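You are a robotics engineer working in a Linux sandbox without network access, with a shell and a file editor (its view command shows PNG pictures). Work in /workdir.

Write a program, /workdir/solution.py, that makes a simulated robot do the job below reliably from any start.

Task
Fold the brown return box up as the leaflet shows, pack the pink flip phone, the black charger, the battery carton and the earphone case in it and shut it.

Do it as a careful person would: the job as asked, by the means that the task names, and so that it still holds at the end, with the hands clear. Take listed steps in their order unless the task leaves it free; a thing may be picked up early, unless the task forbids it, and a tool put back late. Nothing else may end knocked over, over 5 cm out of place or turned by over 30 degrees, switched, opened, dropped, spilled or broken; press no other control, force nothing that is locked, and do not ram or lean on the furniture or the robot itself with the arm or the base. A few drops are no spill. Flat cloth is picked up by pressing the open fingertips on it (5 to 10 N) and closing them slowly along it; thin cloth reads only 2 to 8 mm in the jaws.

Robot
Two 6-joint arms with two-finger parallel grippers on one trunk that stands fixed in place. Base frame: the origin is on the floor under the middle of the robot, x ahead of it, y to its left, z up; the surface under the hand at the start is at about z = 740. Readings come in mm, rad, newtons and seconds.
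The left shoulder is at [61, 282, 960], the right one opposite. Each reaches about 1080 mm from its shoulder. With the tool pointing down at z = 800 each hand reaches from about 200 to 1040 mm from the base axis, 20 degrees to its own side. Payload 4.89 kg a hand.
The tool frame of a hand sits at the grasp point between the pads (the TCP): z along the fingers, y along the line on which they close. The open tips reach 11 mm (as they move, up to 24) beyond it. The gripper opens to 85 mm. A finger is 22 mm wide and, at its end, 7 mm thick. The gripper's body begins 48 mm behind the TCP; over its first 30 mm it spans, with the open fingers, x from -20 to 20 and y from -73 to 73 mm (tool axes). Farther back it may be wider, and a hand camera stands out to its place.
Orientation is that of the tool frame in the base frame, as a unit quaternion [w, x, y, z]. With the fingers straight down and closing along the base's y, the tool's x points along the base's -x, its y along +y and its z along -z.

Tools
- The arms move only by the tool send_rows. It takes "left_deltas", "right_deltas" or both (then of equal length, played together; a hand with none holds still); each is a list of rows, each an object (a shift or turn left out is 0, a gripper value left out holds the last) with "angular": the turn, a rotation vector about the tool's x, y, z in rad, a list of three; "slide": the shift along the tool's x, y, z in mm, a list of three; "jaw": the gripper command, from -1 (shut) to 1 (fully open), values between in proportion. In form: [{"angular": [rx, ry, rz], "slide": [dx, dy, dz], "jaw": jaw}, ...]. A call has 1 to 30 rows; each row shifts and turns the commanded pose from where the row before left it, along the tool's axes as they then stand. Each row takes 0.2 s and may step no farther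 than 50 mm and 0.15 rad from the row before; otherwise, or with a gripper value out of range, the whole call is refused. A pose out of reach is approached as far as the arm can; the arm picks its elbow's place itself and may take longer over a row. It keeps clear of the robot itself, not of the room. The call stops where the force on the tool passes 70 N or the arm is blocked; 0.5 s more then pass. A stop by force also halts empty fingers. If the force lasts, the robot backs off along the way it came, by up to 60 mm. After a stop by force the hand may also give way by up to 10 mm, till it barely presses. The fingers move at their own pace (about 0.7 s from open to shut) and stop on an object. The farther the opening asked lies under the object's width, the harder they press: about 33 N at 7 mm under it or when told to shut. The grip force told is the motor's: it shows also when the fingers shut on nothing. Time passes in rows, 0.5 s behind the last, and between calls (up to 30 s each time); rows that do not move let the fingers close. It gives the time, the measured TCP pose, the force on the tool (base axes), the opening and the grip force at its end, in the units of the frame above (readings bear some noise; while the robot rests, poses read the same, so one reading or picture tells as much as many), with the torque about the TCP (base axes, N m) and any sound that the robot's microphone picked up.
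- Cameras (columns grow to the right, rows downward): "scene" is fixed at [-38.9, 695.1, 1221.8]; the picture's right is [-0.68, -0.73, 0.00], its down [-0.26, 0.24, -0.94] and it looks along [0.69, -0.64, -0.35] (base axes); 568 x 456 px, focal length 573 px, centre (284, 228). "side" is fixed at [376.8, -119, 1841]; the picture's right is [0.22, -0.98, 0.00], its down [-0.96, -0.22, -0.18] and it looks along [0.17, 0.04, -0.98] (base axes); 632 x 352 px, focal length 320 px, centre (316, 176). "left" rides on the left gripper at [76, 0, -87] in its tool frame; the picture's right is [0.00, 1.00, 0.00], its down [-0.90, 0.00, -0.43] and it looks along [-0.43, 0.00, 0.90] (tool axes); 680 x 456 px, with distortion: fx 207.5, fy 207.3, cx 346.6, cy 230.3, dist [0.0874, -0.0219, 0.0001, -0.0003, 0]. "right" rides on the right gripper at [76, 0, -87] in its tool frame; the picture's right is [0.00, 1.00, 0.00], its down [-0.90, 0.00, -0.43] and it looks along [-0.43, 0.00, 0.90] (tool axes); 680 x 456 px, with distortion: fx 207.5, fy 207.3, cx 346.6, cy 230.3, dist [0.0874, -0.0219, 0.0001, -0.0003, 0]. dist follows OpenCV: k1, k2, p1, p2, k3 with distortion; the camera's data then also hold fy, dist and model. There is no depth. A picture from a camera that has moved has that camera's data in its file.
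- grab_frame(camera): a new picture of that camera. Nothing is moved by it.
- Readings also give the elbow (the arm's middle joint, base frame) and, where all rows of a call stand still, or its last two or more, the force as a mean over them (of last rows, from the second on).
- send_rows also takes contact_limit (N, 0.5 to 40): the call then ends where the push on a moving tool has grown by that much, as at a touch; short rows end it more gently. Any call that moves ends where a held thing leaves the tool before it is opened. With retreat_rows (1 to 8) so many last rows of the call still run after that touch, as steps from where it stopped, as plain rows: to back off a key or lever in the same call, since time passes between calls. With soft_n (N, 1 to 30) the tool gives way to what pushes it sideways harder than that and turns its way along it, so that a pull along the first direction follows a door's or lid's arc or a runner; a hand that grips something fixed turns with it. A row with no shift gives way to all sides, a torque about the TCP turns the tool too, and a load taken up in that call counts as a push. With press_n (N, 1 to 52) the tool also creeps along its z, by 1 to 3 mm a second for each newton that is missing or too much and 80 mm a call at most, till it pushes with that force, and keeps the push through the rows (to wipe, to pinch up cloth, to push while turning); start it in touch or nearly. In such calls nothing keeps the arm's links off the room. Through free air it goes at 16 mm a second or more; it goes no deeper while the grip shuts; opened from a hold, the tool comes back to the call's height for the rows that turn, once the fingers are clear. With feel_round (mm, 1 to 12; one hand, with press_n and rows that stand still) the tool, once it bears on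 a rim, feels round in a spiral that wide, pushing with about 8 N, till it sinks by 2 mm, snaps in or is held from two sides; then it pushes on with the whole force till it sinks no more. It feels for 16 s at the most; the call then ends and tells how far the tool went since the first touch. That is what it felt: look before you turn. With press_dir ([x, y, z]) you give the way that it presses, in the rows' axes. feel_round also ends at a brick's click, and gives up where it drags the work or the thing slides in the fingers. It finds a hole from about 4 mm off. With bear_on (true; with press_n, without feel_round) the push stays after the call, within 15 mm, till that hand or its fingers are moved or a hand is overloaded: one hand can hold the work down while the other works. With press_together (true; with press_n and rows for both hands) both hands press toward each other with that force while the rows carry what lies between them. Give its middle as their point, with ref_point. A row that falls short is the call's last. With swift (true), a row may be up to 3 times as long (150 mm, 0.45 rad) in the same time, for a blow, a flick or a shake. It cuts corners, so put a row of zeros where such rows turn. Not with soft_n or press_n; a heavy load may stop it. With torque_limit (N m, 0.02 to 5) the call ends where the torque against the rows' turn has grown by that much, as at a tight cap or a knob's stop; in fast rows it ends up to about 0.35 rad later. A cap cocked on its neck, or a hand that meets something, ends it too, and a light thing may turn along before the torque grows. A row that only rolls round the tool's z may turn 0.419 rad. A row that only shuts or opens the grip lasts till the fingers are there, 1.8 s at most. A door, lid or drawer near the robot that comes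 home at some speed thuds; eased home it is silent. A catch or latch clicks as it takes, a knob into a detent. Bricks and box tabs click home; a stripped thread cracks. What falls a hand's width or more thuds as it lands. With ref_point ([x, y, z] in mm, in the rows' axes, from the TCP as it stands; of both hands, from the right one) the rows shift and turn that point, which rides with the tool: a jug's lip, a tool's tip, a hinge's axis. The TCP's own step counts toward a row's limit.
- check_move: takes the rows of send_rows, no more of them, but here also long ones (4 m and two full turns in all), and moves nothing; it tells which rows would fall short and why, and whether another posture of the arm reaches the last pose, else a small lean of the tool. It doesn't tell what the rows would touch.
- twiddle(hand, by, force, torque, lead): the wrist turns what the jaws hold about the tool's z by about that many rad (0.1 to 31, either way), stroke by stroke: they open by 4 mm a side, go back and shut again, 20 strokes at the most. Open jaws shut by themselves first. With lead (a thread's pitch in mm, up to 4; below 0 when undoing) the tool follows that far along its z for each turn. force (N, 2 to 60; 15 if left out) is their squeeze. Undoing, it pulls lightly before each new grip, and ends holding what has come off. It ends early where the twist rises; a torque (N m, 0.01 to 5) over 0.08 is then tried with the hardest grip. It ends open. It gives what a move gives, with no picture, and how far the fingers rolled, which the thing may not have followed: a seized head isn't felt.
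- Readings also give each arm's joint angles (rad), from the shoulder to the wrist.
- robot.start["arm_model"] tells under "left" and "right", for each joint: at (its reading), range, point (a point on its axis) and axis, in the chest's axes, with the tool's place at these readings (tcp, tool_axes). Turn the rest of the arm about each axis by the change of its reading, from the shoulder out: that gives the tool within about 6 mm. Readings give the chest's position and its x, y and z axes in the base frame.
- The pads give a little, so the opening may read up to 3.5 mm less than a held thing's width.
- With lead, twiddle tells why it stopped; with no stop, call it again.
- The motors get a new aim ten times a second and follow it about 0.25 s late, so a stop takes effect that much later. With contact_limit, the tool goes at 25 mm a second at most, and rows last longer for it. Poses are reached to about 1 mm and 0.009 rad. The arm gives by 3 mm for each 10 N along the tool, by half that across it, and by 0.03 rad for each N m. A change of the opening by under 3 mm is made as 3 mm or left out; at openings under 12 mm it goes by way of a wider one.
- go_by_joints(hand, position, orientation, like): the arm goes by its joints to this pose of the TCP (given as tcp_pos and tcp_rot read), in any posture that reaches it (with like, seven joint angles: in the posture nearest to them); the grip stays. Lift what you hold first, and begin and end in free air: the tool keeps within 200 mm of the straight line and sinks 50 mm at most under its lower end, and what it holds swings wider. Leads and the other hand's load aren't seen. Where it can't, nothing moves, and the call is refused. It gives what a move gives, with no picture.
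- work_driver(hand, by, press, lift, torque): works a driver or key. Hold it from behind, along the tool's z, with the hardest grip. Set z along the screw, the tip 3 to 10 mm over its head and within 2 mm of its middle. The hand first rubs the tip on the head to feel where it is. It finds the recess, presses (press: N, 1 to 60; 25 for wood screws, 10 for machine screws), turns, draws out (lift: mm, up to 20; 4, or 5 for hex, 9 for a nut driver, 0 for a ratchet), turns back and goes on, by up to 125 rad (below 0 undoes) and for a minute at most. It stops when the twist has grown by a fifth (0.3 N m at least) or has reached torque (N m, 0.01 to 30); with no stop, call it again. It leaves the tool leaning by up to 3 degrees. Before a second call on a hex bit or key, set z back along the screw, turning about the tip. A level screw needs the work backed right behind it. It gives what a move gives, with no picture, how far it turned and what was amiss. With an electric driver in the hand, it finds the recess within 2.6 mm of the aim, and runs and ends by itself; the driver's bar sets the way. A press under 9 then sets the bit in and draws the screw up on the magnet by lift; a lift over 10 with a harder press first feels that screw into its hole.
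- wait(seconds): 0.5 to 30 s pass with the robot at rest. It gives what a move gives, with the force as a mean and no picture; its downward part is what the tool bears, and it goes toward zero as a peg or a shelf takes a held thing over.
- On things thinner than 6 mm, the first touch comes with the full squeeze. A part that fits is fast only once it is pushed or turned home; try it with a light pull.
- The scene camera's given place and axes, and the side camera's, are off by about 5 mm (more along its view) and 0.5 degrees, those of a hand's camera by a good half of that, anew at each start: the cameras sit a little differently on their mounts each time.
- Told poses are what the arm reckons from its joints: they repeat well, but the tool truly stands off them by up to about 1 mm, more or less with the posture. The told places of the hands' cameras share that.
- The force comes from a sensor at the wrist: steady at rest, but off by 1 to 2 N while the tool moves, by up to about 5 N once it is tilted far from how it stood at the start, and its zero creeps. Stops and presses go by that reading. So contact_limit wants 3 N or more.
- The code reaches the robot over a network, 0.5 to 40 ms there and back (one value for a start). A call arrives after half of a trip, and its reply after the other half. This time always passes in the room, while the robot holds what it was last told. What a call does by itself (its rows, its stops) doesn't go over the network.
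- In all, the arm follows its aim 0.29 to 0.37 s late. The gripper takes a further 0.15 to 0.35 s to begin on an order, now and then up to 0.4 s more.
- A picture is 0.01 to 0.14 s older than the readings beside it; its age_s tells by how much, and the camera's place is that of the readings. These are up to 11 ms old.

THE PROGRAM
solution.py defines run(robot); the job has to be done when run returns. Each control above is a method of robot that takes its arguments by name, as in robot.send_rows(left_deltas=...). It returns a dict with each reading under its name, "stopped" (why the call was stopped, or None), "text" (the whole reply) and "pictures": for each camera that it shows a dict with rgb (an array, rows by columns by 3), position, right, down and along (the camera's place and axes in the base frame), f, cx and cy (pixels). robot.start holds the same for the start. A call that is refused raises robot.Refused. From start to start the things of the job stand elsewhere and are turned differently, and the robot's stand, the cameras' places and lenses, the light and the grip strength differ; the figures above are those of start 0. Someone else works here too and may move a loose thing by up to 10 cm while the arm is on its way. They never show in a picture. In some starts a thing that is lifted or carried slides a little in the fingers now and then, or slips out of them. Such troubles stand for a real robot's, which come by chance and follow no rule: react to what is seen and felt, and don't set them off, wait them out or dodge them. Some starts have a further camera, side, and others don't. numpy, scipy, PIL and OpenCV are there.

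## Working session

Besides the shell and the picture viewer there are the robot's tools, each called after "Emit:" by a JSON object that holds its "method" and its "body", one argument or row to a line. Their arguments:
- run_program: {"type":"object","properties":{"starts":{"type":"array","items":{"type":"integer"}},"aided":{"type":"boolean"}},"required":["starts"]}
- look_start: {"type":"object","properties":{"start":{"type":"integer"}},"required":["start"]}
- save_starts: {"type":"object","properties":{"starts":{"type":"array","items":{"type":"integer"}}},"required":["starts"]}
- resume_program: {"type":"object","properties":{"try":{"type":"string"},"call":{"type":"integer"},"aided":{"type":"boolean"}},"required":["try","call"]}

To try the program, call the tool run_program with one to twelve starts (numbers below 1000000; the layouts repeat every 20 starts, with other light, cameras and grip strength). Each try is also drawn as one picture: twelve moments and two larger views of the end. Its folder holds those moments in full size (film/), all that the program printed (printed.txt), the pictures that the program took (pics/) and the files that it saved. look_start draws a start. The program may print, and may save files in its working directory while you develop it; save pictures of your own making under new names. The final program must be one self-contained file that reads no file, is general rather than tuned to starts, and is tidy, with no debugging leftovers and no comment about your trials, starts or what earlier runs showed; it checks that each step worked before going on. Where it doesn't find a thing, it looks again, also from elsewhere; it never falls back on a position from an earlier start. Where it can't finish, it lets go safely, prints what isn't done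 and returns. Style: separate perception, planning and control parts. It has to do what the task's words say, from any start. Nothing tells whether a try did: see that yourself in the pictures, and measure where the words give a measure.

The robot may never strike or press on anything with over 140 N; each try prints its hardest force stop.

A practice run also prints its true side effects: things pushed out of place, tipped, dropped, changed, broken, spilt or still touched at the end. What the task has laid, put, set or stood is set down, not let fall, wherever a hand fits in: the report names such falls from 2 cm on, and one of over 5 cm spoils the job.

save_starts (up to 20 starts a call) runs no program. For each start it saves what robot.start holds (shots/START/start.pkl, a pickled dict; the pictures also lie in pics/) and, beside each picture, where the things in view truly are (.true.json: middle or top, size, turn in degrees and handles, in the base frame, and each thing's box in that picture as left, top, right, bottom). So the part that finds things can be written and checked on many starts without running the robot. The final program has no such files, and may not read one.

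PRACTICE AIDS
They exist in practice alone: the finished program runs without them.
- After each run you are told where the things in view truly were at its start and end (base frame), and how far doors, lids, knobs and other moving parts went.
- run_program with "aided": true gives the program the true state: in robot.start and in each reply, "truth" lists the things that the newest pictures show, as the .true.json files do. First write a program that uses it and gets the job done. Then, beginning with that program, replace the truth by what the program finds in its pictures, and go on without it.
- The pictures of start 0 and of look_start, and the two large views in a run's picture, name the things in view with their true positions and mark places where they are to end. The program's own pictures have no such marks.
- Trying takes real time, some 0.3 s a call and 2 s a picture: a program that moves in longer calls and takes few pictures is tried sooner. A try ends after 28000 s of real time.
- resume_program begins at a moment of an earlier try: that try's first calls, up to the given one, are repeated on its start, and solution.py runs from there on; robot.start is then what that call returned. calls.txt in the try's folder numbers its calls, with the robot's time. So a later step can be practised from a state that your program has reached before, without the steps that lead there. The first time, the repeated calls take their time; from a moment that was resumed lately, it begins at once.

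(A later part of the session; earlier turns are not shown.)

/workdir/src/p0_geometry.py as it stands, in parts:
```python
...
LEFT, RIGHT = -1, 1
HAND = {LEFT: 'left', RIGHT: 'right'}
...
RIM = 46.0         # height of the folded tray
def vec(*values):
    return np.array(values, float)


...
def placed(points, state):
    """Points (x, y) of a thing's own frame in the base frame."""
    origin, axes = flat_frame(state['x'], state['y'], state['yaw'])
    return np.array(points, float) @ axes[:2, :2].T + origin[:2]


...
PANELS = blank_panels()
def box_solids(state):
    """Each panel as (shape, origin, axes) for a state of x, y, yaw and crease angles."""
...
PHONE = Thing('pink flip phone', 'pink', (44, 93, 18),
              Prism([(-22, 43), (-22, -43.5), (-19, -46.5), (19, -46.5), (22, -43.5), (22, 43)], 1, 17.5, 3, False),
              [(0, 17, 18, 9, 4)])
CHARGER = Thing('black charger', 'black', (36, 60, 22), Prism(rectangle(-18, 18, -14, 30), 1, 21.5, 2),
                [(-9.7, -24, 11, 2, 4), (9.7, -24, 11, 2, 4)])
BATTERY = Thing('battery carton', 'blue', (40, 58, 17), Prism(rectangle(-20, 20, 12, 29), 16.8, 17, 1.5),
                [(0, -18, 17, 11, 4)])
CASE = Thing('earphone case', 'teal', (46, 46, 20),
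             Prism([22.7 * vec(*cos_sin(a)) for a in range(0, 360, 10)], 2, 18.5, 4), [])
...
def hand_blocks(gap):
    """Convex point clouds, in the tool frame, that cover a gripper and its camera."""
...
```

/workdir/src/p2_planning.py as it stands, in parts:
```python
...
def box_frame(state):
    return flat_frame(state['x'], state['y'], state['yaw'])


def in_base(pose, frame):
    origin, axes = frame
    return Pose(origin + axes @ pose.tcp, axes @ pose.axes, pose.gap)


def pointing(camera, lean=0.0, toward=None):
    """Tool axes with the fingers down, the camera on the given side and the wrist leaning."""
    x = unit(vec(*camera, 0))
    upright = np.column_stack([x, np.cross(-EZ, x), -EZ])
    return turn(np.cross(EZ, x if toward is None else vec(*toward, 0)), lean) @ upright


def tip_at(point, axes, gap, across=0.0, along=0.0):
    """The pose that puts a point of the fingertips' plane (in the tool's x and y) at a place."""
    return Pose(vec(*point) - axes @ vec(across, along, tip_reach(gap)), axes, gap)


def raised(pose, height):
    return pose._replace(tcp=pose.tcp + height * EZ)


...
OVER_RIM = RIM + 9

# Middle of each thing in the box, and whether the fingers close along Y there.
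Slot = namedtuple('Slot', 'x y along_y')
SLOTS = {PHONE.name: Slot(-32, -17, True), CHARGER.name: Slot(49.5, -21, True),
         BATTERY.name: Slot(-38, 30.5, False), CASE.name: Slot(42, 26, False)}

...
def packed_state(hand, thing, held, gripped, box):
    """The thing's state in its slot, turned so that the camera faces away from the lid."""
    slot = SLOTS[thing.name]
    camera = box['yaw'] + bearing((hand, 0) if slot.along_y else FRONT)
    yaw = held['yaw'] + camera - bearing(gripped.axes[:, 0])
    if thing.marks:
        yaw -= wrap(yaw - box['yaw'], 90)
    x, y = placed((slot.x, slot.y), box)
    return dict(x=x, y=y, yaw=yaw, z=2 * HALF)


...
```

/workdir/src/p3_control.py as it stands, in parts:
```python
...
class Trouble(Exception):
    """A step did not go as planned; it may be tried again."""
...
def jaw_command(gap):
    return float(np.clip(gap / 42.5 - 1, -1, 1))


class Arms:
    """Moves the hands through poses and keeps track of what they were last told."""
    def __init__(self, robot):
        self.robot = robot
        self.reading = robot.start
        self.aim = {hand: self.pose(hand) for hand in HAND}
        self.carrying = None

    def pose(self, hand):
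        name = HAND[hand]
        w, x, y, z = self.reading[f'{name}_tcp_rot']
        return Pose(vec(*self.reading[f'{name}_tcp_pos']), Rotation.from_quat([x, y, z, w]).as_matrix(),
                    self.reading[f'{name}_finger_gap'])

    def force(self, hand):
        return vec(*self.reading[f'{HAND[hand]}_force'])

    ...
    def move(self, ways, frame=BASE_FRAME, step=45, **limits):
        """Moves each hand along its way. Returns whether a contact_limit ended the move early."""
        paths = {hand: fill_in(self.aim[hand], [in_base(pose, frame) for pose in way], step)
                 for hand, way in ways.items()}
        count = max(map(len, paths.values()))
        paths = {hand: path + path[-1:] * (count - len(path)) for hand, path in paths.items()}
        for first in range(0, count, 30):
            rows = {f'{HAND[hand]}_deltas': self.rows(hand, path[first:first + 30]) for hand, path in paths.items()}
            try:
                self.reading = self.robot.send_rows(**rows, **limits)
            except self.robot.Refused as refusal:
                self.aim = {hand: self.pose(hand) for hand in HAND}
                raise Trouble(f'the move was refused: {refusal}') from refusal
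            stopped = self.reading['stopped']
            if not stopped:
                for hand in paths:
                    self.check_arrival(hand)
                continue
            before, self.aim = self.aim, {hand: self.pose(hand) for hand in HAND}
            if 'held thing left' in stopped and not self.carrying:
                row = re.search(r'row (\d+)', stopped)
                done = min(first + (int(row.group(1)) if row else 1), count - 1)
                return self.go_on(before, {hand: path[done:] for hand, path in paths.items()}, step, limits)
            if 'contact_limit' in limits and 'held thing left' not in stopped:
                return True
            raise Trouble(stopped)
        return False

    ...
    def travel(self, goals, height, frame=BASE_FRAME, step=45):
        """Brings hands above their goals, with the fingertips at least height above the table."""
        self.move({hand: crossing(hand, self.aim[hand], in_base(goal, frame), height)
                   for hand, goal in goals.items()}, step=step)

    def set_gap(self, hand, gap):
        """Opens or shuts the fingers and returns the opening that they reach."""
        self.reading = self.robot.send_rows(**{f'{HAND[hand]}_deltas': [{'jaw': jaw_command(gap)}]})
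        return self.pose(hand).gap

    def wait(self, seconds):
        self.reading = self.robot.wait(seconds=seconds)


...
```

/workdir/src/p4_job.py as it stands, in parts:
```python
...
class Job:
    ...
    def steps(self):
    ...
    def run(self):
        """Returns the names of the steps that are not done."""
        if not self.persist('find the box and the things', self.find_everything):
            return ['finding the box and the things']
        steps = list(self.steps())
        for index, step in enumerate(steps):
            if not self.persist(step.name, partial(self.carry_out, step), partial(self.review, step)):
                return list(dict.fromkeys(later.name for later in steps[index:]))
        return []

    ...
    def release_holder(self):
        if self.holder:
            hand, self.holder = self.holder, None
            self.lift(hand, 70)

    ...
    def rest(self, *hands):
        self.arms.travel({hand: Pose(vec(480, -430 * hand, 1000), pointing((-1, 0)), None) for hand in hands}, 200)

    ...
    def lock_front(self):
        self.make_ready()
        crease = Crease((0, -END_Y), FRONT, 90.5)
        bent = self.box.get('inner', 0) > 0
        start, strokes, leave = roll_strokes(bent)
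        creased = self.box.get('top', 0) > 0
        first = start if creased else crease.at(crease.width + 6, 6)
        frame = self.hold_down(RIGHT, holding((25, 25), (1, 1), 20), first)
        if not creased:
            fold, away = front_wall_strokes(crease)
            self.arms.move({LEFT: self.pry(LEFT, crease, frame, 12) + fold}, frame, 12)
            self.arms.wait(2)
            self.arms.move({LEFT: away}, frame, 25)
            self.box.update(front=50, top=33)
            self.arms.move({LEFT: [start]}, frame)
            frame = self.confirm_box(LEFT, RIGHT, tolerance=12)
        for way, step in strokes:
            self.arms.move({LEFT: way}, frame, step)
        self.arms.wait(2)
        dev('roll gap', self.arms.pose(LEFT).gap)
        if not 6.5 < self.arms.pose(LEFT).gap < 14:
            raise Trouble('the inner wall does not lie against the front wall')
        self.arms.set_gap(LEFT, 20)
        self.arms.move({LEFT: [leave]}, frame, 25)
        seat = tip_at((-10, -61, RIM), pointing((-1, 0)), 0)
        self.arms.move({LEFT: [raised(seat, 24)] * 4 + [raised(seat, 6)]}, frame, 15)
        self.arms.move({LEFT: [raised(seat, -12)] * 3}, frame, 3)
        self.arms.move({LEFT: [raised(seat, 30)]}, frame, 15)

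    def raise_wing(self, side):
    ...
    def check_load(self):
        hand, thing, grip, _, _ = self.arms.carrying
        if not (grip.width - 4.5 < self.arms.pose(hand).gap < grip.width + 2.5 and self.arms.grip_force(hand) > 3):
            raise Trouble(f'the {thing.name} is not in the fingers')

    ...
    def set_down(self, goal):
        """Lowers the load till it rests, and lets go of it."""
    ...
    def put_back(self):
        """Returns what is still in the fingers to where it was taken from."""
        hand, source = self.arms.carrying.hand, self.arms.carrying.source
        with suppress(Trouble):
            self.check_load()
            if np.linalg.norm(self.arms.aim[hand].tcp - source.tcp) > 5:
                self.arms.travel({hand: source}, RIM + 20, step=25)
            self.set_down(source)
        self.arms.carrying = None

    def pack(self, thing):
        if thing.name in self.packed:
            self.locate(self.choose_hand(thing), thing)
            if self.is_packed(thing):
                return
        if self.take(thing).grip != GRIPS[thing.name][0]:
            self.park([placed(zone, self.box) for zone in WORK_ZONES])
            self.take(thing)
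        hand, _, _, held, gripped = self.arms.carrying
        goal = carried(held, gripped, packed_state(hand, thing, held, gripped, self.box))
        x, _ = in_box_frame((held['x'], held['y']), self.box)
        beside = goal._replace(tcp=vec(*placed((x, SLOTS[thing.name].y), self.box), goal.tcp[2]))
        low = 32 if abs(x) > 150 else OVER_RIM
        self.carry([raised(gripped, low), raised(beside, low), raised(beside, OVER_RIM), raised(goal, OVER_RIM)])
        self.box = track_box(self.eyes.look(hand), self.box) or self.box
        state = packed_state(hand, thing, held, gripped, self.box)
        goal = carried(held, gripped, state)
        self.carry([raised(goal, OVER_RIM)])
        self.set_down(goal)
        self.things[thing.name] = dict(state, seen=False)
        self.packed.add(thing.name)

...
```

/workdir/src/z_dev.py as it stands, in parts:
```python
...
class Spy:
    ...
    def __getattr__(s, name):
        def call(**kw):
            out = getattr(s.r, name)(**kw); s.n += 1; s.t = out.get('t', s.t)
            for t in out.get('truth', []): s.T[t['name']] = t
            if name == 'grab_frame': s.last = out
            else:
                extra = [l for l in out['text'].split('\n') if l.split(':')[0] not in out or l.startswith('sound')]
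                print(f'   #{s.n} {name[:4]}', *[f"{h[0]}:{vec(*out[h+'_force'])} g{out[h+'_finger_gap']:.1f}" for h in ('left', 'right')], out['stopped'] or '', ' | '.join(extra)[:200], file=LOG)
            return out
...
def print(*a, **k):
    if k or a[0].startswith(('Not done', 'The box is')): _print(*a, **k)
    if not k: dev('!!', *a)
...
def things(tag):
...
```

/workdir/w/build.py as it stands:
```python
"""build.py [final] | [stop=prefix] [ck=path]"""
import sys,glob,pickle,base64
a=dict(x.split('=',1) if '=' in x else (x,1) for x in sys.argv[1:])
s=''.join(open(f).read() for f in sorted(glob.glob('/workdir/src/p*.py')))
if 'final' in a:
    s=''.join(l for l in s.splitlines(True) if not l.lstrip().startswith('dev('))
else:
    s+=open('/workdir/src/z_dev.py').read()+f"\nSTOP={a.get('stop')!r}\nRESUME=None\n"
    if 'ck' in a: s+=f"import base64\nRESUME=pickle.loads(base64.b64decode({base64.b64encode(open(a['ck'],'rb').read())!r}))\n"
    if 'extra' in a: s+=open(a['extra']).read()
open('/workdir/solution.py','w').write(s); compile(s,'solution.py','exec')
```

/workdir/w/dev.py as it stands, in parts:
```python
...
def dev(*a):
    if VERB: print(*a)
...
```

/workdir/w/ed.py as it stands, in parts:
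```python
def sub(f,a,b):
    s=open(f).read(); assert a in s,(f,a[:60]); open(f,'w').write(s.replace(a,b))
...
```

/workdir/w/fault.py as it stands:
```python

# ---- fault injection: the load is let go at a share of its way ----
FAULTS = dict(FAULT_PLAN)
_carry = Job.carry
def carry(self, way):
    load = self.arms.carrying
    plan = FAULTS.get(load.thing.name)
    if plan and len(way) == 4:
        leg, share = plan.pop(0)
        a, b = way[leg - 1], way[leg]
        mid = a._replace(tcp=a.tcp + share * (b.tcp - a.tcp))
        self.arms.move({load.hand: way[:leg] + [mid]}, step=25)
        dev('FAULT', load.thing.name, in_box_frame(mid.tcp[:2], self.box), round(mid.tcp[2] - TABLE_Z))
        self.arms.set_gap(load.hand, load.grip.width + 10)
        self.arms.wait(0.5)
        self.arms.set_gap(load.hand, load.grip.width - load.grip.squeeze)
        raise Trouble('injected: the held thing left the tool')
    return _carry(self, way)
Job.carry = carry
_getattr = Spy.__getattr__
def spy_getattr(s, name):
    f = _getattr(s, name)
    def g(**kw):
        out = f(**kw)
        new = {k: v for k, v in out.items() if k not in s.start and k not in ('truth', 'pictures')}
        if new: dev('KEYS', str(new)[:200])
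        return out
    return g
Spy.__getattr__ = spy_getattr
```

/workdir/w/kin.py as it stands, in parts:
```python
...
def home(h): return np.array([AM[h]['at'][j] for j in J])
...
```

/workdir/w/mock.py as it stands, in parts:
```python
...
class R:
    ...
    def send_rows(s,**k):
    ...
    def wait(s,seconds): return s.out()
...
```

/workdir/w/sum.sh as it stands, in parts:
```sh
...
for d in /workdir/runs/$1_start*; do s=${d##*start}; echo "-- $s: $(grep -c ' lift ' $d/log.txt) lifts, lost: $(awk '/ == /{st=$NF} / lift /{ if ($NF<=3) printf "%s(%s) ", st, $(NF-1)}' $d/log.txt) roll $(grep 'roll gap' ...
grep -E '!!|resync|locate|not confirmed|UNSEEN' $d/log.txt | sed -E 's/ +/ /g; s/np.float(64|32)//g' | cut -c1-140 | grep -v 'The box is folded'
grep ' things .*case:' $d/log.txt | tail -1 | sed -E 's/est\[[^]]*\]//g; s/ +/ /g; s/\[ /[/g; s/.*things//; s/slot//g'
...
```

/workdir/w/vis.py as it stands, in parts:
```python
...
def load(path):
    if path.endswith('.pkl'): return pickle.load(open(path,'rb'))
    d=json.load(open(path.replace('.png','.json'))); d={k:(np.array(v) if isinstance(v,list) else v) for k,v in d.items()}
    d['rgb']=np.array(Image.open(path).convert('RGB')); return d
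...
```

```bash
cd /workdir && python3 w/build.py ck=runs/035_start112/ck0140.pkl extra=w/f1.py "stop=raise the left wing"
```

```text
(no output)
```

Emit:
{"method": "resume_program", "body": {
  "try": "035_start112",
  "call": 140,
  "aided": true
}}

```text
start 112: the program ran to its end; ended at 307 s after 44 calls; force stops 0; side effects: none; picture: runs/036_start112/film.png
truly, at the start (base frame, mm): brown return box middle [596.0, 53.0, 741.0], turned -117.0 degrees; pink flip phone middle [462.0, 259.0, 749.0], turned 103.0 degrees; brown return box inside top [597.0, 52.0, 743.0], turned -117.0 degrees; black charger middle [639.0, 378.0, 751.0], turned -14.0 degrees; battery carton middle [508.0, -146.0, 748.0], turned -91.0 degrees; earphone case middle [440.0, -231.0, 750.0], turned -160.0 degrees; brown return box right side middle [544.0, -48.0, 741.0], turned to 0.0 degrees (shut 90.0, open 0.0); brown return box right back ear middle [622.0, -88.0, 741.0], turned to 0.0 degrees (shut 90.0, open 0.0); brown return box right front ear middle [464.0, -6.0, 741.0], turned to -0.0 degrees (shut 90.0, open 0.0); brown return box right lid wing middle [704.0, -118.0, 741.0], turned to 0.0 degrees (shut 90.0, open 0.0); blue pin plug middle [750.0, 659.0, 744.0], turned -90.0 degrees; brown return box back wall middle [674.0, 12.0, 741.0], turned to -0.0 degrees (shut 90.0, open 0.0); blue charging lead middle [656.0, 685.0, 742.0]; leaflet middle [949.0, 349.0, 873.0], turned -90.0 degrees; brown return box front wall middle [517.0, 93.0, 741.0], turned to -0.0 degrees (shut 90.0, open 0.0); brown return box lid middle [748.0, -25.0, 741.0], turned to -0.0 degrees (shut 90.0, open 0.0)
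truly, at the end (base frame, mm): brown return box middle [513.0, 55.0, 741.0], turned -90.0 degrees; pink flip phone middle [462.0, 259.0, 749.0], turned 103.0 degrees; brown return box inside top [515.0, 55.0, 743.0], turned -90.0 degrees; black charger middle [639.0, 378.0, 751.0], turned -14.0 degrees; battery carton middle [508.0, -146.0, 748.0], turned -91.0 degrees; earphone case middle [440.0, -231.0, 750.0], turned -160.0 degrees; ferrite rod middle [584.0, -585.0, 754.0], turned -90.0 degrees; square speaker middle [711.0, -579.0, 777.0], turned -90.0 degrees; brown return box left side middle [513.0, 146.0, 763.0], turned to 89.7 degrees (shut 90.0, open 0.0); radio parts board middle [620.0, -677.0, 757.0], turned -90.0 degrees; amplifier board middle [704.0, -663.0, 783.0], turned -90.0 degrees; brown return box left front ear middle [449.0, 119.0, 763.0], turned to 89.5 degrees (shut 90.0, open 0.0); brown return box left back ear middle [576.0, 122.0, 763.0], turned to 90.7 degrees (shut 90.0, open 0.0); blue charging lead middle [656.0, 685.0, 742.0]; brown return box left lid wing middle [687.0, 158.0, 742.0], turned to 0.0 degrees (shut 90.0, open 0.0); brown return box wall top middle [449.0, 55.0, 784.0], turned to 91.8 degrees (shut 90.0, open 0.0)
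truly, parts that move: brown return box right side turns from 90 (shut) to 0 (open) degrees: 0 at the start, 0 to 153.4 on the way, 89.8 at the end; brown return box right back ear turns from 90 (shut) to 0 (open) degrees: 0 at the start, -54.1 to 168.7 on the way, 90.6 at the end; brown return box right front ear turns from 90 (shut) to 0 (open) degrees: -0 at the start, -54.2 to 169.5 on the way, 89.5 at the end; brown return box right lid wing turns from 90 (shut) to 0 (open) degrees: 0 at the start, 0 to 0 on the way, 0 at the end; brown return box back wall turns from 90 (shut) to 0 (open) degrees: -0 at the start, -0.5 to -0 on the way, 0 at the end; brown return box front wall turns from 90 (shut) to 0 (open) degrees: -0 at the start, -0 to 90.7 on the way, 89.3 at the end; brown return box lid turns from 90 (shut) to 0 (open) degrees: -0 at the start, -0 to 0.2 on the way, 0 at the end; brown return box inner wall turns from 90 (shut) to 0 (open) degrees: 0 at the start, -0.8 to 108.7 on the way, 87.3 at the end
Not done: raise the left wing; raise the right wing; raise the flap; raise the back wall; pack the pink flip phone; pack the black charger; pack the battery carton; pack the earphone case; shut the lid
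184 calls 307 s
```

```bash
cd /workdir && d=$(ls -d runs/* | tail -1); echo $d; grep -B1 KEYS $d/log.txt | cut -c1-220; python3 w/build.py ck=runs/035_start112/ck0302.pkl extra=w/f1.py
```

```text
runs/036_start112
   #141 send l:[0.7 0.  0.3] g0.0 r:[1.1 0.1 0.8] g40.0  
[141 231s] KEYS {"left joints allow a turn about the tool's z of": [3.665, -2.443], "right joints allow a turn about the tool's z of": [4.887, -1.047]}
   #142 send l:[ 1.1 -0.2  0.4] g0.0 r:[0.8 0.1 0.9] g40.0  
[142 232s] KEYS {"right joints allow a turn about the tool's z of": [4.887, -1.047]}
   #143 send l:[ 0.7 -0.4  0.4] g0.0 r:[0.8 0.2 0.7] g40.0  
[143 234s] KEYS {"right joints allow a turn about the tool's z of": [4.887, -1.047]}
   #144 send l:[ 0.9 -0.4  0.3] g0.0 r:[-5.2 -1.4 31.5] g41.9  
[144 236s] KEYS {"right joints allow a turn about the tool's z of": [4.887, -1.047]}
--
   #147 send l:[ 0.7 -0.1  0.5] g0.0 r:[-4.8 -1.6 31.7] g41.9  
[147 238s] KEYS {"left joints allow a turn about the tool's z of": [3.665, -2.443]}
   #148 send l:[ 0.5 -0.6  0.8] g0.0 r:[-5.1 -1.2 31.6] g41.9  
[148 241s] KEYS {"left joints allow a turn about the tool's z of": [3.665, -2.443]}
   #149 send l:[-8.5 -0.2  1.2] g0.0 r:[-2.7 -1.3 30.4] g41.6  
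[149 243s] KEYS {"left joints allow a turn about the tool's z of": [3.665, -2.443]}
--
   #150 send l:[-7.8 -0.6 -0.1] g0.0 r:[ 0.7 -1.3 29.8] g41.3  
[150 245s] KEYS {"left joints allow a turn about the tool's z of": [3.665, -2.443]}
--
   #151 send l:[ 1.  -0.4  0.1] g0.0 r:[-0.2 -1.6 30.2] g41.6  
[151 246s] KEYS {'left_mean force': [0.75, -0.39, 0.09], 'right_mean force': [0.06, -1.35, 30.08], "left joints allow a turn about the tool's z of": [3.665, -2.443]}
   #152 send l:[-10.3  -1.2   0.7] g0.0 r:[ 0.7 -1.4 29.8] g41.3  
[152 248s] KEYS {"left joints allow a turn about the tool's z of": [3.665, -2.443]}
--
   #153 send l:[-8.3 -0.6  0.7] g0.0 r:[ 1.3 -1.9 29.7] g41.3  
[153 251s] KEYS {"left joints allow a turn about the tool's z of": [3.665, -2.443]}
--
   #154 send l:[0.5 0.6 5.2] g0.0 r:[ 0.8 -1.8 29.7] g41.6  
[154 256s] KEYS {"left joints allow a turn about the tool's z of": [3.491, -2.443]}
   #155 wait l:[-0.2  0.   4.5] g0.0 r:[ 1.1 -1.7 29.7] g41.6  
[155 259s] KEYS {'left_mean force': [0.04, 0.12, 4.79], 'right_mean force': [0.97, -1.59, 29.73]}
   #156 send l:[0.8 0.1 0. ] g0.0 r:[ 1.2 -1.8 29.5] g41.6  
[156 260s] KEYS {"left joints allow a turn about the tool's z of": [3.491, -2.443]}
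   #157 send l:[0.4 0.4 0.6] g53.1 r:[ 1.  -1.6 29.6] g41.6  
[157 264s] KEYS {"left joints allow a turn about the tool's z of": [2.094, -3.84]}
--
   #160 send l:[0.4 0.7 0.4] g53.1 r:[ 0.6 -1.3 29.9] g41.6  
[160 265s] KEYS {"left joints allow a turn about the tool's z of": [2.094, -3.84]}
   #161 send l:[-1.   1.2  0.7] g52.8 r:[ 0.  -1.2 30.3] g41.6  
[161 267s] KEYS {"left joints allow a turn about the tool's z of": [1.92, -4.014]}
   #162 send l:[-1.4  1.   4. ] g53.8 r:[ 0.4 -0.9 30.3] g41.6  
[162 268s] KEYS {"left joints allow a turn about the tool's z of": [1.92, -4.014]}
   #163 send l:[-1.1  1.   4.8] g38.1 r:[ 0.9 -1.4 29.7] g41.6  
[163 270s] KEYS {"left joints allow a turn about the tool's z of": [1.92, -4.014]}
   #164 send l:[0.6 0.7 6.5] g34.9 r:[ 0.9 -1.4 30.1] g41.6  
[164 271s] KEYS {"left joints allow a turn about the tool's z of": [1.92, -4.014]}
   #165 send l:[ 0.4 -0.3  1.8] g26.9 r:[0.9 0.6 3. ] g39.0 stopped in row 5 (left hand): the held thing left the tool; the commanded pose is now the measured one 
[165 273s] KEYS {"left joints allow a turn about the tool's z of": [1.92, -4.014], 'stopped in row 5 (left hand)': 'the held thing left the tool; the commanded pose is now the measured one'}
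   #166 send l:[2.4 0.1 0.6] g26.9 r:[-1.2  0.8 32.1] g41.6  
[166 274s] KEYS {"right joints allow a turn about the tool's z of": [4.887, -1.047]}
   #167 send l:[ 2.4 -1.8  4.3] g26.2 r:[-1.5  0.9 31.8] g41.6  
[167 275s] KEYS {"left joints allow a turn about the tool's z of": [1.92, -4.014]}
   #168 send l:[ 2.4 -2.6  4.5] g24.3 r:[-1.3  0.7 31.9] g41.6  
[168 277s] KEYS {"left joints allow a turn about the tool's z of": [1.92, -4.014]}
   #169 send l:[ 4.4 -0.7  0.7] g22.4 r:[-1.9  0.4 31.8] g41.6  
[169 279s] KEYS {"left joints allow a turn about the tool's z of": [1.92, -4.014]}
   #170 send l:[ 4.2 -0.5  3.5] g19.5 r:[-1.9  0.6 32. ] g41.6  
[170 281s] KEYS {"left joints allow a turn about the tool's z of": [1.92, -4.014]}
   #171 send l:[ 4.5 -0.7  3.8] g14.7 r:[-1.9  0.8 31.9] g41.6  
[171 282s] KEYS {"left joints allow a turn about the tool's z of": [1.92, -4.014]}
   #172 send l:[-0.5 -0.4  5.3] g9.3 r:[-1.3  0.3 31.5] g41.6  
[172 284s] KEYS {'left_mean force': [-0.66, -0.63, 4.94], 'right_mean force': [-1.25, 0.58, 31.72], "left joints allow a turn about the tool's z of": [1.92, -4.014]}
   #173 wait l:[-0.7 -0.2  5.1] g9.3 r:[-1.1  0.6 31.7] g41.6  
[173 287s] KEYS {'left_mean force': [-0.73, -0.43, 5.05], 'right_mean force': [-1.24, 0.52, 31.65]}
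--
   #174 send l:[0.6 0.1 0.5] g19.5 r:[-1.1  0.7 31.9] g41.6  
[174 289s] KEYS {'left_mean force': [1.25, 0.04, 0.21], 'right_mean force': [-1.38, 0.48, 31.8], "left joints allow a turn about the tool's z of": [1.92, -4.014]}
   #175 send l:[ 0.2 -0.1  0. ] g19.5 r:[-1.1  0.2 31.4] g41.6  
[175 290s] KEYS {"left joints allow a turn about the tool's z of": [1.92, -4.014]}
   #176 send l:[0.1 0.1 0.4] g0.0 r:[-1.4  0.4 32. ] g41.6  
[176 292s] KEYS {"left joints allow a turn about the tool's z of": [1.92, -4.014]}
   #177 send l:[-1.8  4.5 25.8] g0.0 r:[-0.8  0.3 31. ] g41.6  
[177 294s] KEYS {'left_mean force': [-1.61, 4.44, 25.67], 'right_mean force': [-0.56, 0.27, 31.08], "left joints allow a turn about the tool's z of": [1.92, -4.014], 'heard': 'click, click'}
   #178 send l:[ 0.5  0.1 -0.4] g0.0 r:[-1.1  0.3 31.6] g41.6  
[178 296s] KEYS {"left joints allow a turn about the tool's z of": [1.92, -4.014]}
   #179 send l:[0.5 0.  0. ] g0.0 r:[0.7 0.1 0.1] g39.0 stopped in row 4 (right hand): the held thing left the tool; the commanded pose is now the measured one 
[179 297s] KEYS {"right joints allow a turn about the tool's z of": [4.887, -1.047], 'stopped in row 4 (right hand)': 'the held thing left the tool; the commanded pose is now the measured one'}
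   #180 send l:[ 0.4 -0.2  0.2] g0.0 r:[0.6 0.4 0.5] g39.0  
[180 298s] KEYS {"right joints allow a turn about the tool's z of": [4.887, -1.047]}
   #181 send l:[ 0.1 -0.2  0.1] g0.0 r:[ 0.3  0.5 -0.3] g0.0  
[181 302s] KEYS {"left joints allow a turn about the tool's z of": [3.316, -2.793], "right joints allow a turn about the tool's z of": [2.618, -3.491]}
--
   #184 send l:[ 0.4 -0.4  0.1] g0.0 r:[ 0.6  0.5 -0.2] g0.0  
[184 307s] KEYS {"left joints allow a turn about the tool's z of": [2.618, -3.316], "right joints allow a turn about the tool's z of": [3.316, -2.618]}
```

Emit:
{"method": "resume_program", "body": {
  "try": "035_start112",
  "call": 302,
  "aided": true
}}

```text
start 112: the program ran to its end; ended at 744 s after 181 calls; force stops 0; side effects: bx carton was dropped, not set down; bx charger was dropped, not set down; black charger was let fall 5 cm into its place; battery carton was let fall 6 cm into its place; picture: runs/037_start112/film.png
truly, at the start (base frame, mm): brown return box middle [596.0, 53.0, 741.0], turned -117.0 degrees; pink flip phone middle [462.0, 259.0, 749.0], turned 103.0 degrees; brown return box inside top [597.0, 52.0, 743.0], turned -117.0 degrees; black charger middle [639.0, 378.0, 751.0], turned -14.0 degrees; battery carton middle [508.0, -146.0, 748.0], turned -91.0 degrees; earphone case middle [440.0, -231.0, 750.0], turned -160.0 degrees; brown return box right side middle [544.0, -48.0, 741.0], turned to 0.0 degrees (shut 90.0, open 0.0); brown return box right back ear middle [622.0, -88.0, 741.0], turned to 0.0 degrees (shut 90.0, open 0.0); brown return box right front ear middle [464.0, -6.0, 741.0], turned to -0.0 degrees (shut 90.0, open 0.0); brown return box right lid wing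 middle [704.0, -118.0, 741.0], turned to 0.0 degrees (shut 90.0, open 0.0); blue pin plug middle [750.0, 659.0, 744.0], turned -90.0 degrees; brown return box back wall middle [674.0, 12.0, 741.0], turned to -0.0 degrees (shut 90.0, open 0.0); blue charging lead middle [656.0, 685.0, 742.0]; leaflet middle [949.0, 349.0, 873.0], turned -90.0 degrees; brown return box front wall middle [517.0, 93.0, 741.0], turned to -0.0 degrees (shut 90.0, open 0.0); brown return box lid middle [748.0, -25.0, 741.0], turned to -0.0 degrees (shut 90.0, open 0.0)
truly, at the end (base frame, mm): brown return box middle [512.0, 57.0, 741.0], turned -92.0 degrees; pink flip phone middle [498.0, 89.0, 752.0], turned -2.0 degrees; brown return box inside top [514.0, 57.0, 743.0], turned -92.0 degrees; black charger middle [489.0, 8.0, 754.0], turned 178.0 degrees; battery carton middle [548.0, -94.0, 748.0], turned -174.0 degrees; earphone case middle [440.0, -231.0, 750.0], turned -160.0 degrees; ferrite rod middle [584.0, -585.0, 754.0], turned -90.0 degrees; square speaker middle [711.0, -579.0, 777.0], turned -90.0 degrees; brown return box left side middle [515.0, 149.0, 763.0], turned to 89.7 degrees (shut 90.0, open 0.0); brown return box left lid wing middle [653.0, 140.0, 823.0], turned to 88.0 degrees (shut 90.0, open 0.0); radio parts board middle [620.0, -677.0, 757.0], turned -90.0 degrees; amplifier board middle [704.0, -663.0, 783.0], turned -90.0 degrees; brown return box left back ear middle [577.0, 122.0, 763.0], turned to 90.7 degrees (shut 90.0, open 0.0); blue charging lead middle [656.0, 685.0, 742.0]; brown return box wall top middle [449.0, 59.0, 784.0], turned to 92.8 degrees (shut 90.0, open 0.0); blue pin plug middle [750.0, 659.0, 744.0], turned -90.0 degrees
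truly, parts that move: brown return box right side turns from 90 (shut) to 0 (open) degrees: 0 at the start, 0 to 90.6 on the way, 89.7 at the end; brown return box right back ear turns from 90 (shut) to 0 (open) degrees: 0 at the start, 0 to 90.6 on the way, 90.5 at the end; brown return box right front ear turns from 90 (shut) to 0 (open) degrees: -0 at the start, -0 to 94 on the way, 89.5 at the end; brown return box right lid wing turns from 90 (shut) to 0 (open) degrees: 0 at the start, 0 to 154.7 on the way, 88.5 at the end; brown return box back wall turns from 90 (shut) to 0 (open) degrees: -0 at the start, -0.1 to 40.6 on the way, 40.6 at the end; brown return box front wall turns from 90 (shut) to 0 (open) degrees: -0 at the start, -0 to 90.7 on the way, 89.3 at the end; brown return box lid turns from 90 (shut) to 0 (open) degrees: -0 at the start, -1.9 to 12.4 on the way, -0.1 at the end; brown return box left back ear turns from 90 (shut) to 0 (open) degrees: 90.7 at the start, 90.7 to 90.7 on the way, 90.7 at the end
Not done: pack the battery carton; pack the earphone case; pack the pink flip phone; pack the black charger; shut the lid
483 calls 744 s
```

```bash
cd /workdir && grep -vE 'KEYS.*joints|   fit|scores|^   #' runs/037_start112/log.txt | grep -v "KEYS {'left_mean" | sed -E 's/ +/ /g; s/np.float(64|32)//g' | cut -c1-170 | head -70; grep -B8 'down earphone' runs/035_start109/log.txt | cut -c1-200
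```

```text
[302 506s] == pack the pink flip phone
[311 519s] grip pink flip phone Grip(direction=0, point=(0, 0), width=44, squeeze=8) 44.2 28.4
[312 521s] FAULT pink flip phone [-231.4 -29. ] 61
[315 524s] !! pack the pink flip phone: injected: the held thing left the tool
[319 530s] inspect [511.5 56.7 -91.9] ('err', array([-0.5, -0.3, 0.1])) fr=90/89 to=90/93 in=90/86 ba=41/41 li=1/-0 fl=45/45 ls=88/90 lfe=90/90 lbe=90/91 lw=90/88 rs=88/9
[328 545s] grip pink flip phone Grip(direction=0, point=(0, 0), width=44, squeeze=8) 44.2 28.8
[333 557s] down pink flip phone 0.7 [ 0.2 -0.9 1.7]
[338 564s] inspect [511.2 57.4 -92. ] ('err', array([-0.8, 0.4, 0. ])) fr=90/89 to=90/93 in=90/86 ba=41/41 li=1/-0 fl=45/45 ls=88/90 lfe=90/90 lbe=90/91 lw=90/88 rs=88/90
[338 564s] things phone: est[-0.7 1.2] slot[0.5 1.9] z752
[338 564s] == pack the black charger
[347 579s] grip black charger Grip(direction=0, point=(0, 8), width=36, squeeze=8) 35.8 28.7
[349 589s] FAULT black charger [ 57.5 -21. ] 86
[352 593s] !! pack the black charger: injected: the held thing left the tool
[356 598s] inspect [511.7 56.7 -91.9] ('err', array([-0.3, -0.3, 0.1])) fr=90/89 to=90/93 in=90/86 ba=41/41 li=1/-0 fl=45/45 ls=88/90 lfe=90/90 lbe=90/91 lw=90/88 rs=88/9
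[356 598s] things phone: est[-0.3 0.4] slot[0.5 1.9] z752 charger OFF[150. 371.]
[359 603s] locate black charger None
[361 604s] locate black charger None
[363 606s] locate black charger None
[367 611s] resync left 2.7 0.005 1.0
[378 628s] grip black charger Grip(direction=0, point=(0, 8), width=36, squeeze=8) 35.8 28.2
[383 636s] down black charger 0.1 [ 0.5 -0.5 1.5]
[388 642s] inspect [511.6 57.1 -91.9] ('err', array([-0.4, 0.1, 0.1])) fr=90/89 to=90/93 in=90/86 ba=41/41 li=1/-0 fl=45/45 ls=88/90 lfe=90/90 lbe=90/91 lw=90/88 rs=88/90
[388 642s] things phone: est[-0.4 0.9] slot[0.5 1.9] z752 charger: est[0.3 0.9] slot[ 0.3 -0.3] z754
[388 642s] == pack the battery carton
[397 657s] grip battery carton Grip(direction=90, point=(0, 0), width=58, squeeze=4) 57.9 19.7
[398 662s] FAULT battery carton [94.6 30.5] 82
[401 666s] !! pack the battery carton: injected: the held thing left the tool
[405 670s] inspect [511.3 56.1 -91.9] ('err', array([-0.7, -0.9, 0.1])) fr=90/89 to=90/93 in=90/86 ba=41/41 li=1/-0 fl=45/45 ls=88/90 lfe=90/90 lbe=90/91 lw=90/88 rs=88/9
[405 670s] things phone: est[-0.3 -0.1] slot[0.5 1.9] z752 charger: est[0.4 0. ] slot[ 0.3 -0.3] z754 carton OFF[-40.7 -52.1]
[408 674s] locate battery carton None
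[410 675s] locate battery carton None
[412 677s] locate battery carton None
[418 682s] !! pack the battery carton: the battery carton is not in sight
[421 685s] inspect [511.5 57.2 -92. ] ('err', array([-0.5, 0.2, 0. ])) fr=90/89 to=90/93 in=90/86 ba=41/41 li=1/-0 fl=45/45 ls=88/90 lfe=90/90 lbe=90/91 lw=90/88 rs=88/90
[421 685s] things phone: est[-0.6 0.7] slot[0.5 1.9] z752 charger: est[0.2 0.8] slot[ 0.3 -0.3] z754 carton OFF[-40.7 -52.1]
[422 688s] resync left 2.7 0.006 1.1
[424 690s] locate battery carton None
[426 691s] locate battery carton None
[428 692s] locate battery carton None
[434 697s] !! pack the battery carton: the battery carton is not in sight
[437 700s] inspect [511.4 56.8 -91.9] ('err', array([-0.6, -0.2, 0.1])) fr=90/89 to=90/93 in=90/86 ba=41/41 li=1/-0 fl=45/45 ls=88/90 lfe=90/90 lbe=90/91 lw=90/88 rs=88/9
[437 700s] things phone: est[-0.6 0.4] slot[0.5 1.9] z752 charger: est[0.3 0.5] slot[ 0.3 -0.3] z754 carton OFF[-40.7 -52.1]
[440 705s] locate battery carton None
[442 706s] locate battery carton None
[444 707s] locate battery carton None
[450 712s] !! pack the battery carton: the battery carton is not in sight
[453 716s] inspect [511.6 57. -91.9] ('err', array([-0.4, 0. , 0.1])) fr=90/89 to=90/93 in=90/86 ba=41/41 li=1/-0 fl=45/45 ls=88/90 lfe=90/90 lbe=90/91 lw=90/88 rs=88/90 
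[453 716s] things phone: est[-0.4 0.7] slot[0.5 1.9] z752 charger: est[0.4 0.7] slot[ 0.3 -0.3] z754 carton OFF[-40.7 -52.1]
[456 720s] locate battery carton None
[458 721s] locate battery carton None
[460 722s] locate battery carton None
[466 726s] !! pack the battery carton: the battery carton is not in sight
[467 730s] resync left 2.6 0.009 1.0
[469 730s] inspect [511.5 57. -91.9] ('err', array([-0.5, 0. , 0.1])) fr=90/89 to=90/93 in=90/86 ba=41/41 li=1/-0 fl=45/45 ls=88/90 lfe=90/90 lbe=90/91 lw=90/88 rs=88/90 
[469 730s] things phone: est[-0.5 0.7] slot[0.5 1.9] z752 charger: est[0.3 0.7] slot[ 0.3 -0.3] z754 carton OFF[-40.7 -52.1]
[472 734s] locate battery carton None
[474 735s] locate battery carton None
[476 737s] locate battery carton None
[482 741s] !! pack the battery carton: the battery carton is not in sight
[483 744s] !! Not done: pack the battery carton; pack the earphone case; pack the pink flip phone; pack the black charger; shut the lid
   #364 send l:[ 0.1 -0.2  0.3] g0.0 r:[ 0.1 -0.1  0.3] g44.7  
[364 614s] grip earphone case Grip(direction=None, point=(0, 0), width=46, squeeze=8) 44.7 28.0
   #365 send l:[ 0.5 -0.2  0.5] g0.0 r:[ 0.2 -0.1 -0.1] g44.1  
[366 619s]    fit 1.0 72 [1.5 1.9 0.2] fr=91 ba=41 li=1 fl=45 ls=90 lfe=90 lbe=90 lw=90 rs=90 rfe=90 rbe=90 rw=90
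[366 619s]    scores [0.]
   #367 send l:[ 0.6 -0.4  0.6] g0.0 r:[ 0.5 -0.2 -0.6] g44.1  
   #368 send l:[ 0.5 -0.3  0.5] g0.0 r:[-0.1  0.  -0.2] g44.1  
   #369 send l:[ 0.6 -0.2  0.6] g0.0 r:[ 0.2 -0.2  0.6] g44.1 stopped in row 4 (right hand): the force on the tool changed by as much as was asked; the commanded pose now lies on the row's line, as fa
[369 624s] down earphone case 4.9 [ 0.2 -0.2  0.6]
```

View /workdir/runs/037_start112/film.png

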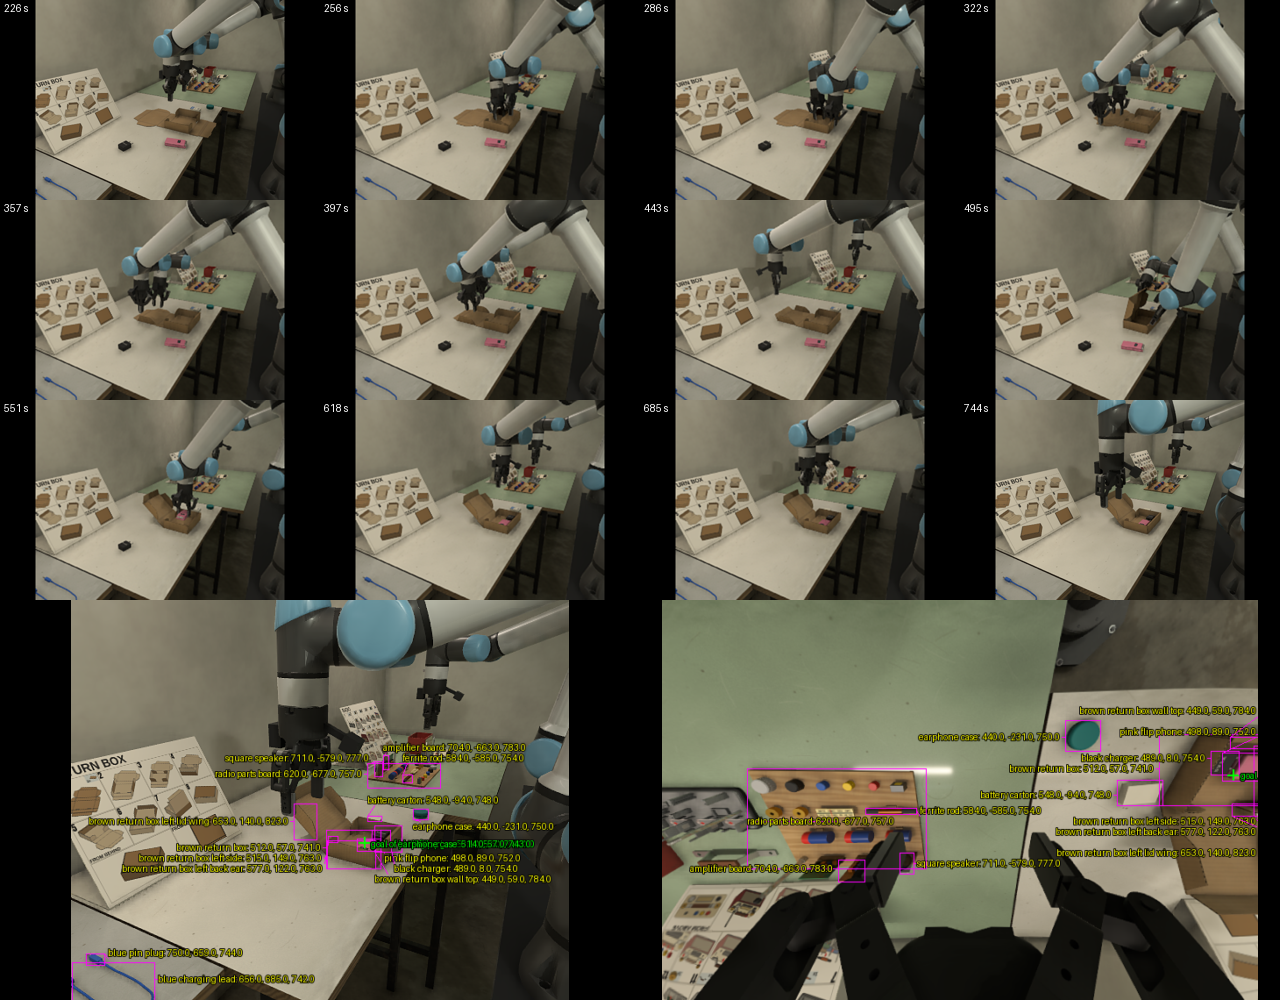

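```bash
cd /workdir && grep -o "\[[0-9]* [0-9]*s\].*'heard': '[^']*'" runs/037_start112/log.txt | sed -E "s/KEYS.*heard/heard/"; ls runs/037_start112/v04{0,1}*; cat w/v1.py | head -40; python3 - <<'E'
import pickle,cv2,numpy as np
ims=[]
for n in (405,408,410,412):
    p=pickle.load(open(f'/workdir/runs/037_start112/v{n:04d}.pkl','rb'))['pic']
    ims.append(cv2.imdecode(p['rgb'],1)[:300,90:590,::-1])
cv2.imwrite('/workdir/w/a.png',np.vstack([np.hstack(ims[:2]),np.hstack(ims[2:])]))
E
```

```text
runs/037_start112/v0404.pkl
runs/037_start112/v0405.pkl
runs/037_start112/v0408.pkl
runs/037_start112/v0410.pkl
runs/037_start112/v0412.pkl
runs/037_start112/v0414.pkl
runs/037_start112/v0415.pkl
runs/037_start112/v0417.pkl
runs/037_start112/v0418.pkl
exec(open('/workdir/w/dev.py').read())
run=sys.argv[1]; ims=[]
for n in sys.argv[2:]:
    v=rview(run,int(n.rstrip('t'))); ims.append(overlay(v,box_solids(tstate(v) if n.endswith('t') else v.d['box'])))
save([ims[i:i+2] for i in range(0,len(ims),2)])
```

View /workdir/w/a.png

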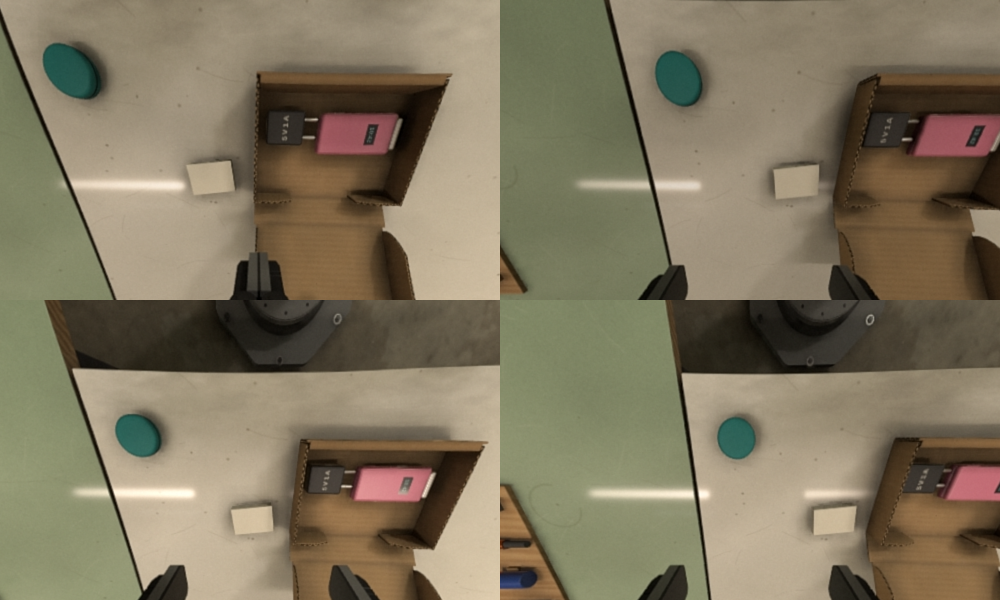

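```bash
cd /workdir && cat w/ed.py && cat > w/e40.py <<'E'
exec(open('/workdir/w/ed.py').read())
sub(C, """        self.carrying = None

    def pose(self, hand):""", """        self.carrying = None
        self.clicks = 0

    def call(self, control, **arguments):
        self.reading = control(**arguments)
        self.clicks += str(self.reading.get('heard')).count('click')

    def pose(self, hand):""")
sub(C, "self.reading = self.robot.send_rows(**rows, **limits)", "self.call(self.robot.send_rows, **rows, **limits)")
sub(C, "self.reading = self.robot.send_rows(**{f'{HAND[hand]}_deltas': [{'jaw': jaw_command(gap)}]})",
       "self.call(self.robot.send_rows, **{f'{HAND[hand]}_deltas': [{'jaw': jaw_command(gap)}]})")
sub(C, "self.reading = self.robot.wait(seconds=seconds)", "self.call(self.robot.wait, seconds=seconds)")
sub(J, """        seat = tip_at((-10, -61, RIM), pointing((-1, 0)), 0)
        self.arms.move({LEFT: [raised(seat, 24)] * 4 + [raised(seat, 6)]}, frame, 15)
        self.arms.move({LEFT: [raised(seat, -12)] * 3}, frame, 3)
        self.arms.move({LEFT: [raised(seat, 30)]}, frame, 15)
""", """        self.seat_tabs(frame)

    def seat_tabs(self, frame):
        \"\"\"Presses on the middle of the front wall, then over each tab, till both have clicked home.\"\"\"
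        for x, depth in ((-10, 12), (-50, 12), (50, 12), (-50, 17), (50, 17)):
            seat = tip_at((x, -61, RIM), pointing((-1, 0)), 0)
            self.arms.move({LEFT: [raised(seat, 24)] * 4 + [raised(seat, 6)]}, frame, 15)
            self.arms.move({LEFT: [raised(seat, -depth)] * 3}, frame, 3)
            dev('seat', x, depth, self.arms.force(LEFT), self.arms.clicks)
            self.arms.move({LEFT: [raised(seat, 30)]}, frame, 15)
            if self.arms.clicks >= 2:
                return
            self.release_holder()
            self.rest(RIGHT)
        raise Trouble('the tabs were not heard to click')
""")
sub(J, "return list(dict.fromkeys(later.name for later in steps[index:]))",
       "return list(dict.fromkeys(later.name for later in steps[index:] if later is step or not later.check()))")
sub(J, """        hand, source = self.arms.carrying.hand, self.arms.carrying.source
        with suppress(Trouble):
            self.check_load()
            if np.linalg.norm(self.arms.aim[hand].tcp - source.tcp) > 5:
                self.arms.travel({hand: source}, RIM + 20, step=25)
            self.set_down(source)
        self.arms.carrying = None
""", """        hand, thing, _, held, source = self.arms.carrying
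        try:
            self.check_load()
            if np.linalg.norm(self.arms.aim[hand].tcp - source.tcp) > 5:
                self.arms.travel({hand: source}, RIM + 20, step=25)
            self.set_down(source)
        except Trouble:
            x, y, _ = self.arms.pose(hand).tcp
            self.things[thing.name] = dict(held, x=x, y=y, seen=False)
        self.arms.carrying = None
""")
sub(J, '"""Returns what is still in the fingers to where it was taken from."""',
       '"""Returns a load to where it was taken from; a lost one will be looked for under the hand."""')
sub(J, """        beside = goal._replace(tcp=vec(*placed((x, SLOTS[thing.name].y), self.box), goal.tcp[2]))
        low = 32 if abs(x) > 150 else OVER_RIM
        self.carry([raised(gripped, low), raised(beside, low), raised(beside, OVER_RIM), raised(goal, OVER_RIM)])
""", """        slot = SLOTS[thing.name]
        beside, within = (goal._replace(tcp=vec(*placed((at, slot.lane), self.box), goal.tcp[2])) for at in (x, slot.x))
        low = 32 if abs(x) > 150 else OVER_RIM
        self.carry([raised(gripped, low), raised(beside, low)] + [raised(pose, OVER_RIM) for pose in (beside, within, goal)])
""")
sub(L, """# Middle of each thing in the box, and whether the fingers close along Y there.
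Slot = namedtuple('Slot', 'x y along_y')
SLOTS = {PHONE.name: Slot(-32, -17, True), CHARGER.name: Slot(49.5, -21, True),
         BATTERY.name: Slot(-38, 30.5, False), CASE.name: Slot(42, 26, False)}""",
"""# Middle of each thing in the box, whether the fingers close along Y there, and the Y along which
# it is carried in, over a part of the base that is still empty.
Slot = namedtuple('Slot', 'x y along_y lane')
SLOTS = {PHONE.name: Slot(-32, -17, True, -17), CHARGER.name: Slot(49.5, -21, True, 22),
         BATTERY.name: Slot(-38, 30.5, False, 30.5), CASE.name: Slot(42, 26, False, 26)}""")
sub(Z, "if l.split(':')[0] not in out or l.startswith('sound')]", "if l.split(':')[0] not in out or l.startswith('heard')]")
E
python3 w/e40.py && grep -n "heard\|def send_rows" w/mock.py; python3 - <<'E'
exec(open('/workdir/w/dev.py').read())
# clearance of the left hand from the raised lid/wings while it carries the charger along its lane
from scipy.spatial import cKDTree
box=dict(x=500,y=0,yaw=-90,front=90,top=90,inner=90,back=41,lid=1,flap=45,**{f'{s} {p}':90 for s in('left','right') for p in('side','front ear','back ear','wing')})
def dense(shape,o,a):
    h=shape.hull; w=np.random.dirichlet([.15]*8,6000); idx=np.random.randint(0,len(h),(6000,8))
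    return np.vstack([h,(h[idx]*w[...,None]).sum(1)])@a.T+o
for back in (41,50):
  box['back']=back
  tree=cKDTree(np.vstack([dense(*s) for s,n in zip(box_solids(box),PANELS) if n in('lid','left wing','right wing','flap','back')]))
  for hand in HAND:
    for lane in(-21,22):
        d=[]
        for X in range(-260,261,10):
            p=in_base(tip_at((X,lane,(2.5+5+OVER_RIM) if abs(X)<150 else 37),pointing((hand,0)),36),box_frame(box))
            d.append(tree.query(np.vstack(hand_blocks(36))@p.axes.T+p.tcp)[0].min())
        print(back,hand,lane,round(min(d)))
E
```

```text
def sub(f,a,b):
    s=open(f).read(); assert a in s,(f,a[:60]); open(f,'w').write(s.replace(a,b))
def between(f,a,b,new):
    s=open(f).read(); i=s.index(a); j=s.index(b,i); open(f,'w').write(s[:i]+new+s[j:])
G,P,L,C,J,Z=['/workdir/src/'+n+'.py' for n in('p0_geometry','p1_perception','p2_planning','p3_control','p4_job','z_dev')]
18:    def send_rows(s,**k):
41 -1 -21 82
41 -1 22 45
41 1 -21 82
41 1 22 45
50 -1 -21 68
50 -1 22 31
50 1 -21 68
50 1 22 31
```

```bash
cd /workdir && sed -i 's/len(way) == 4/len(way) == 5/' w/fault.py && python3 w/build.py && python3 w/mock.py 0 | tail -4 && cat > w/deaf.py <<'E'

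_call = Arms.call
def call(self, control, **k):
    _call(self, control, **k); self.clicks = 0
Arms.call = call
E
python3 w/build.py ck=runs/035_start112/ck0140.pkl extra=w/deaf.py
```

```text
The box is folded, packed and shut.
437 calls 609 s
cpu 11.989428281784058
```

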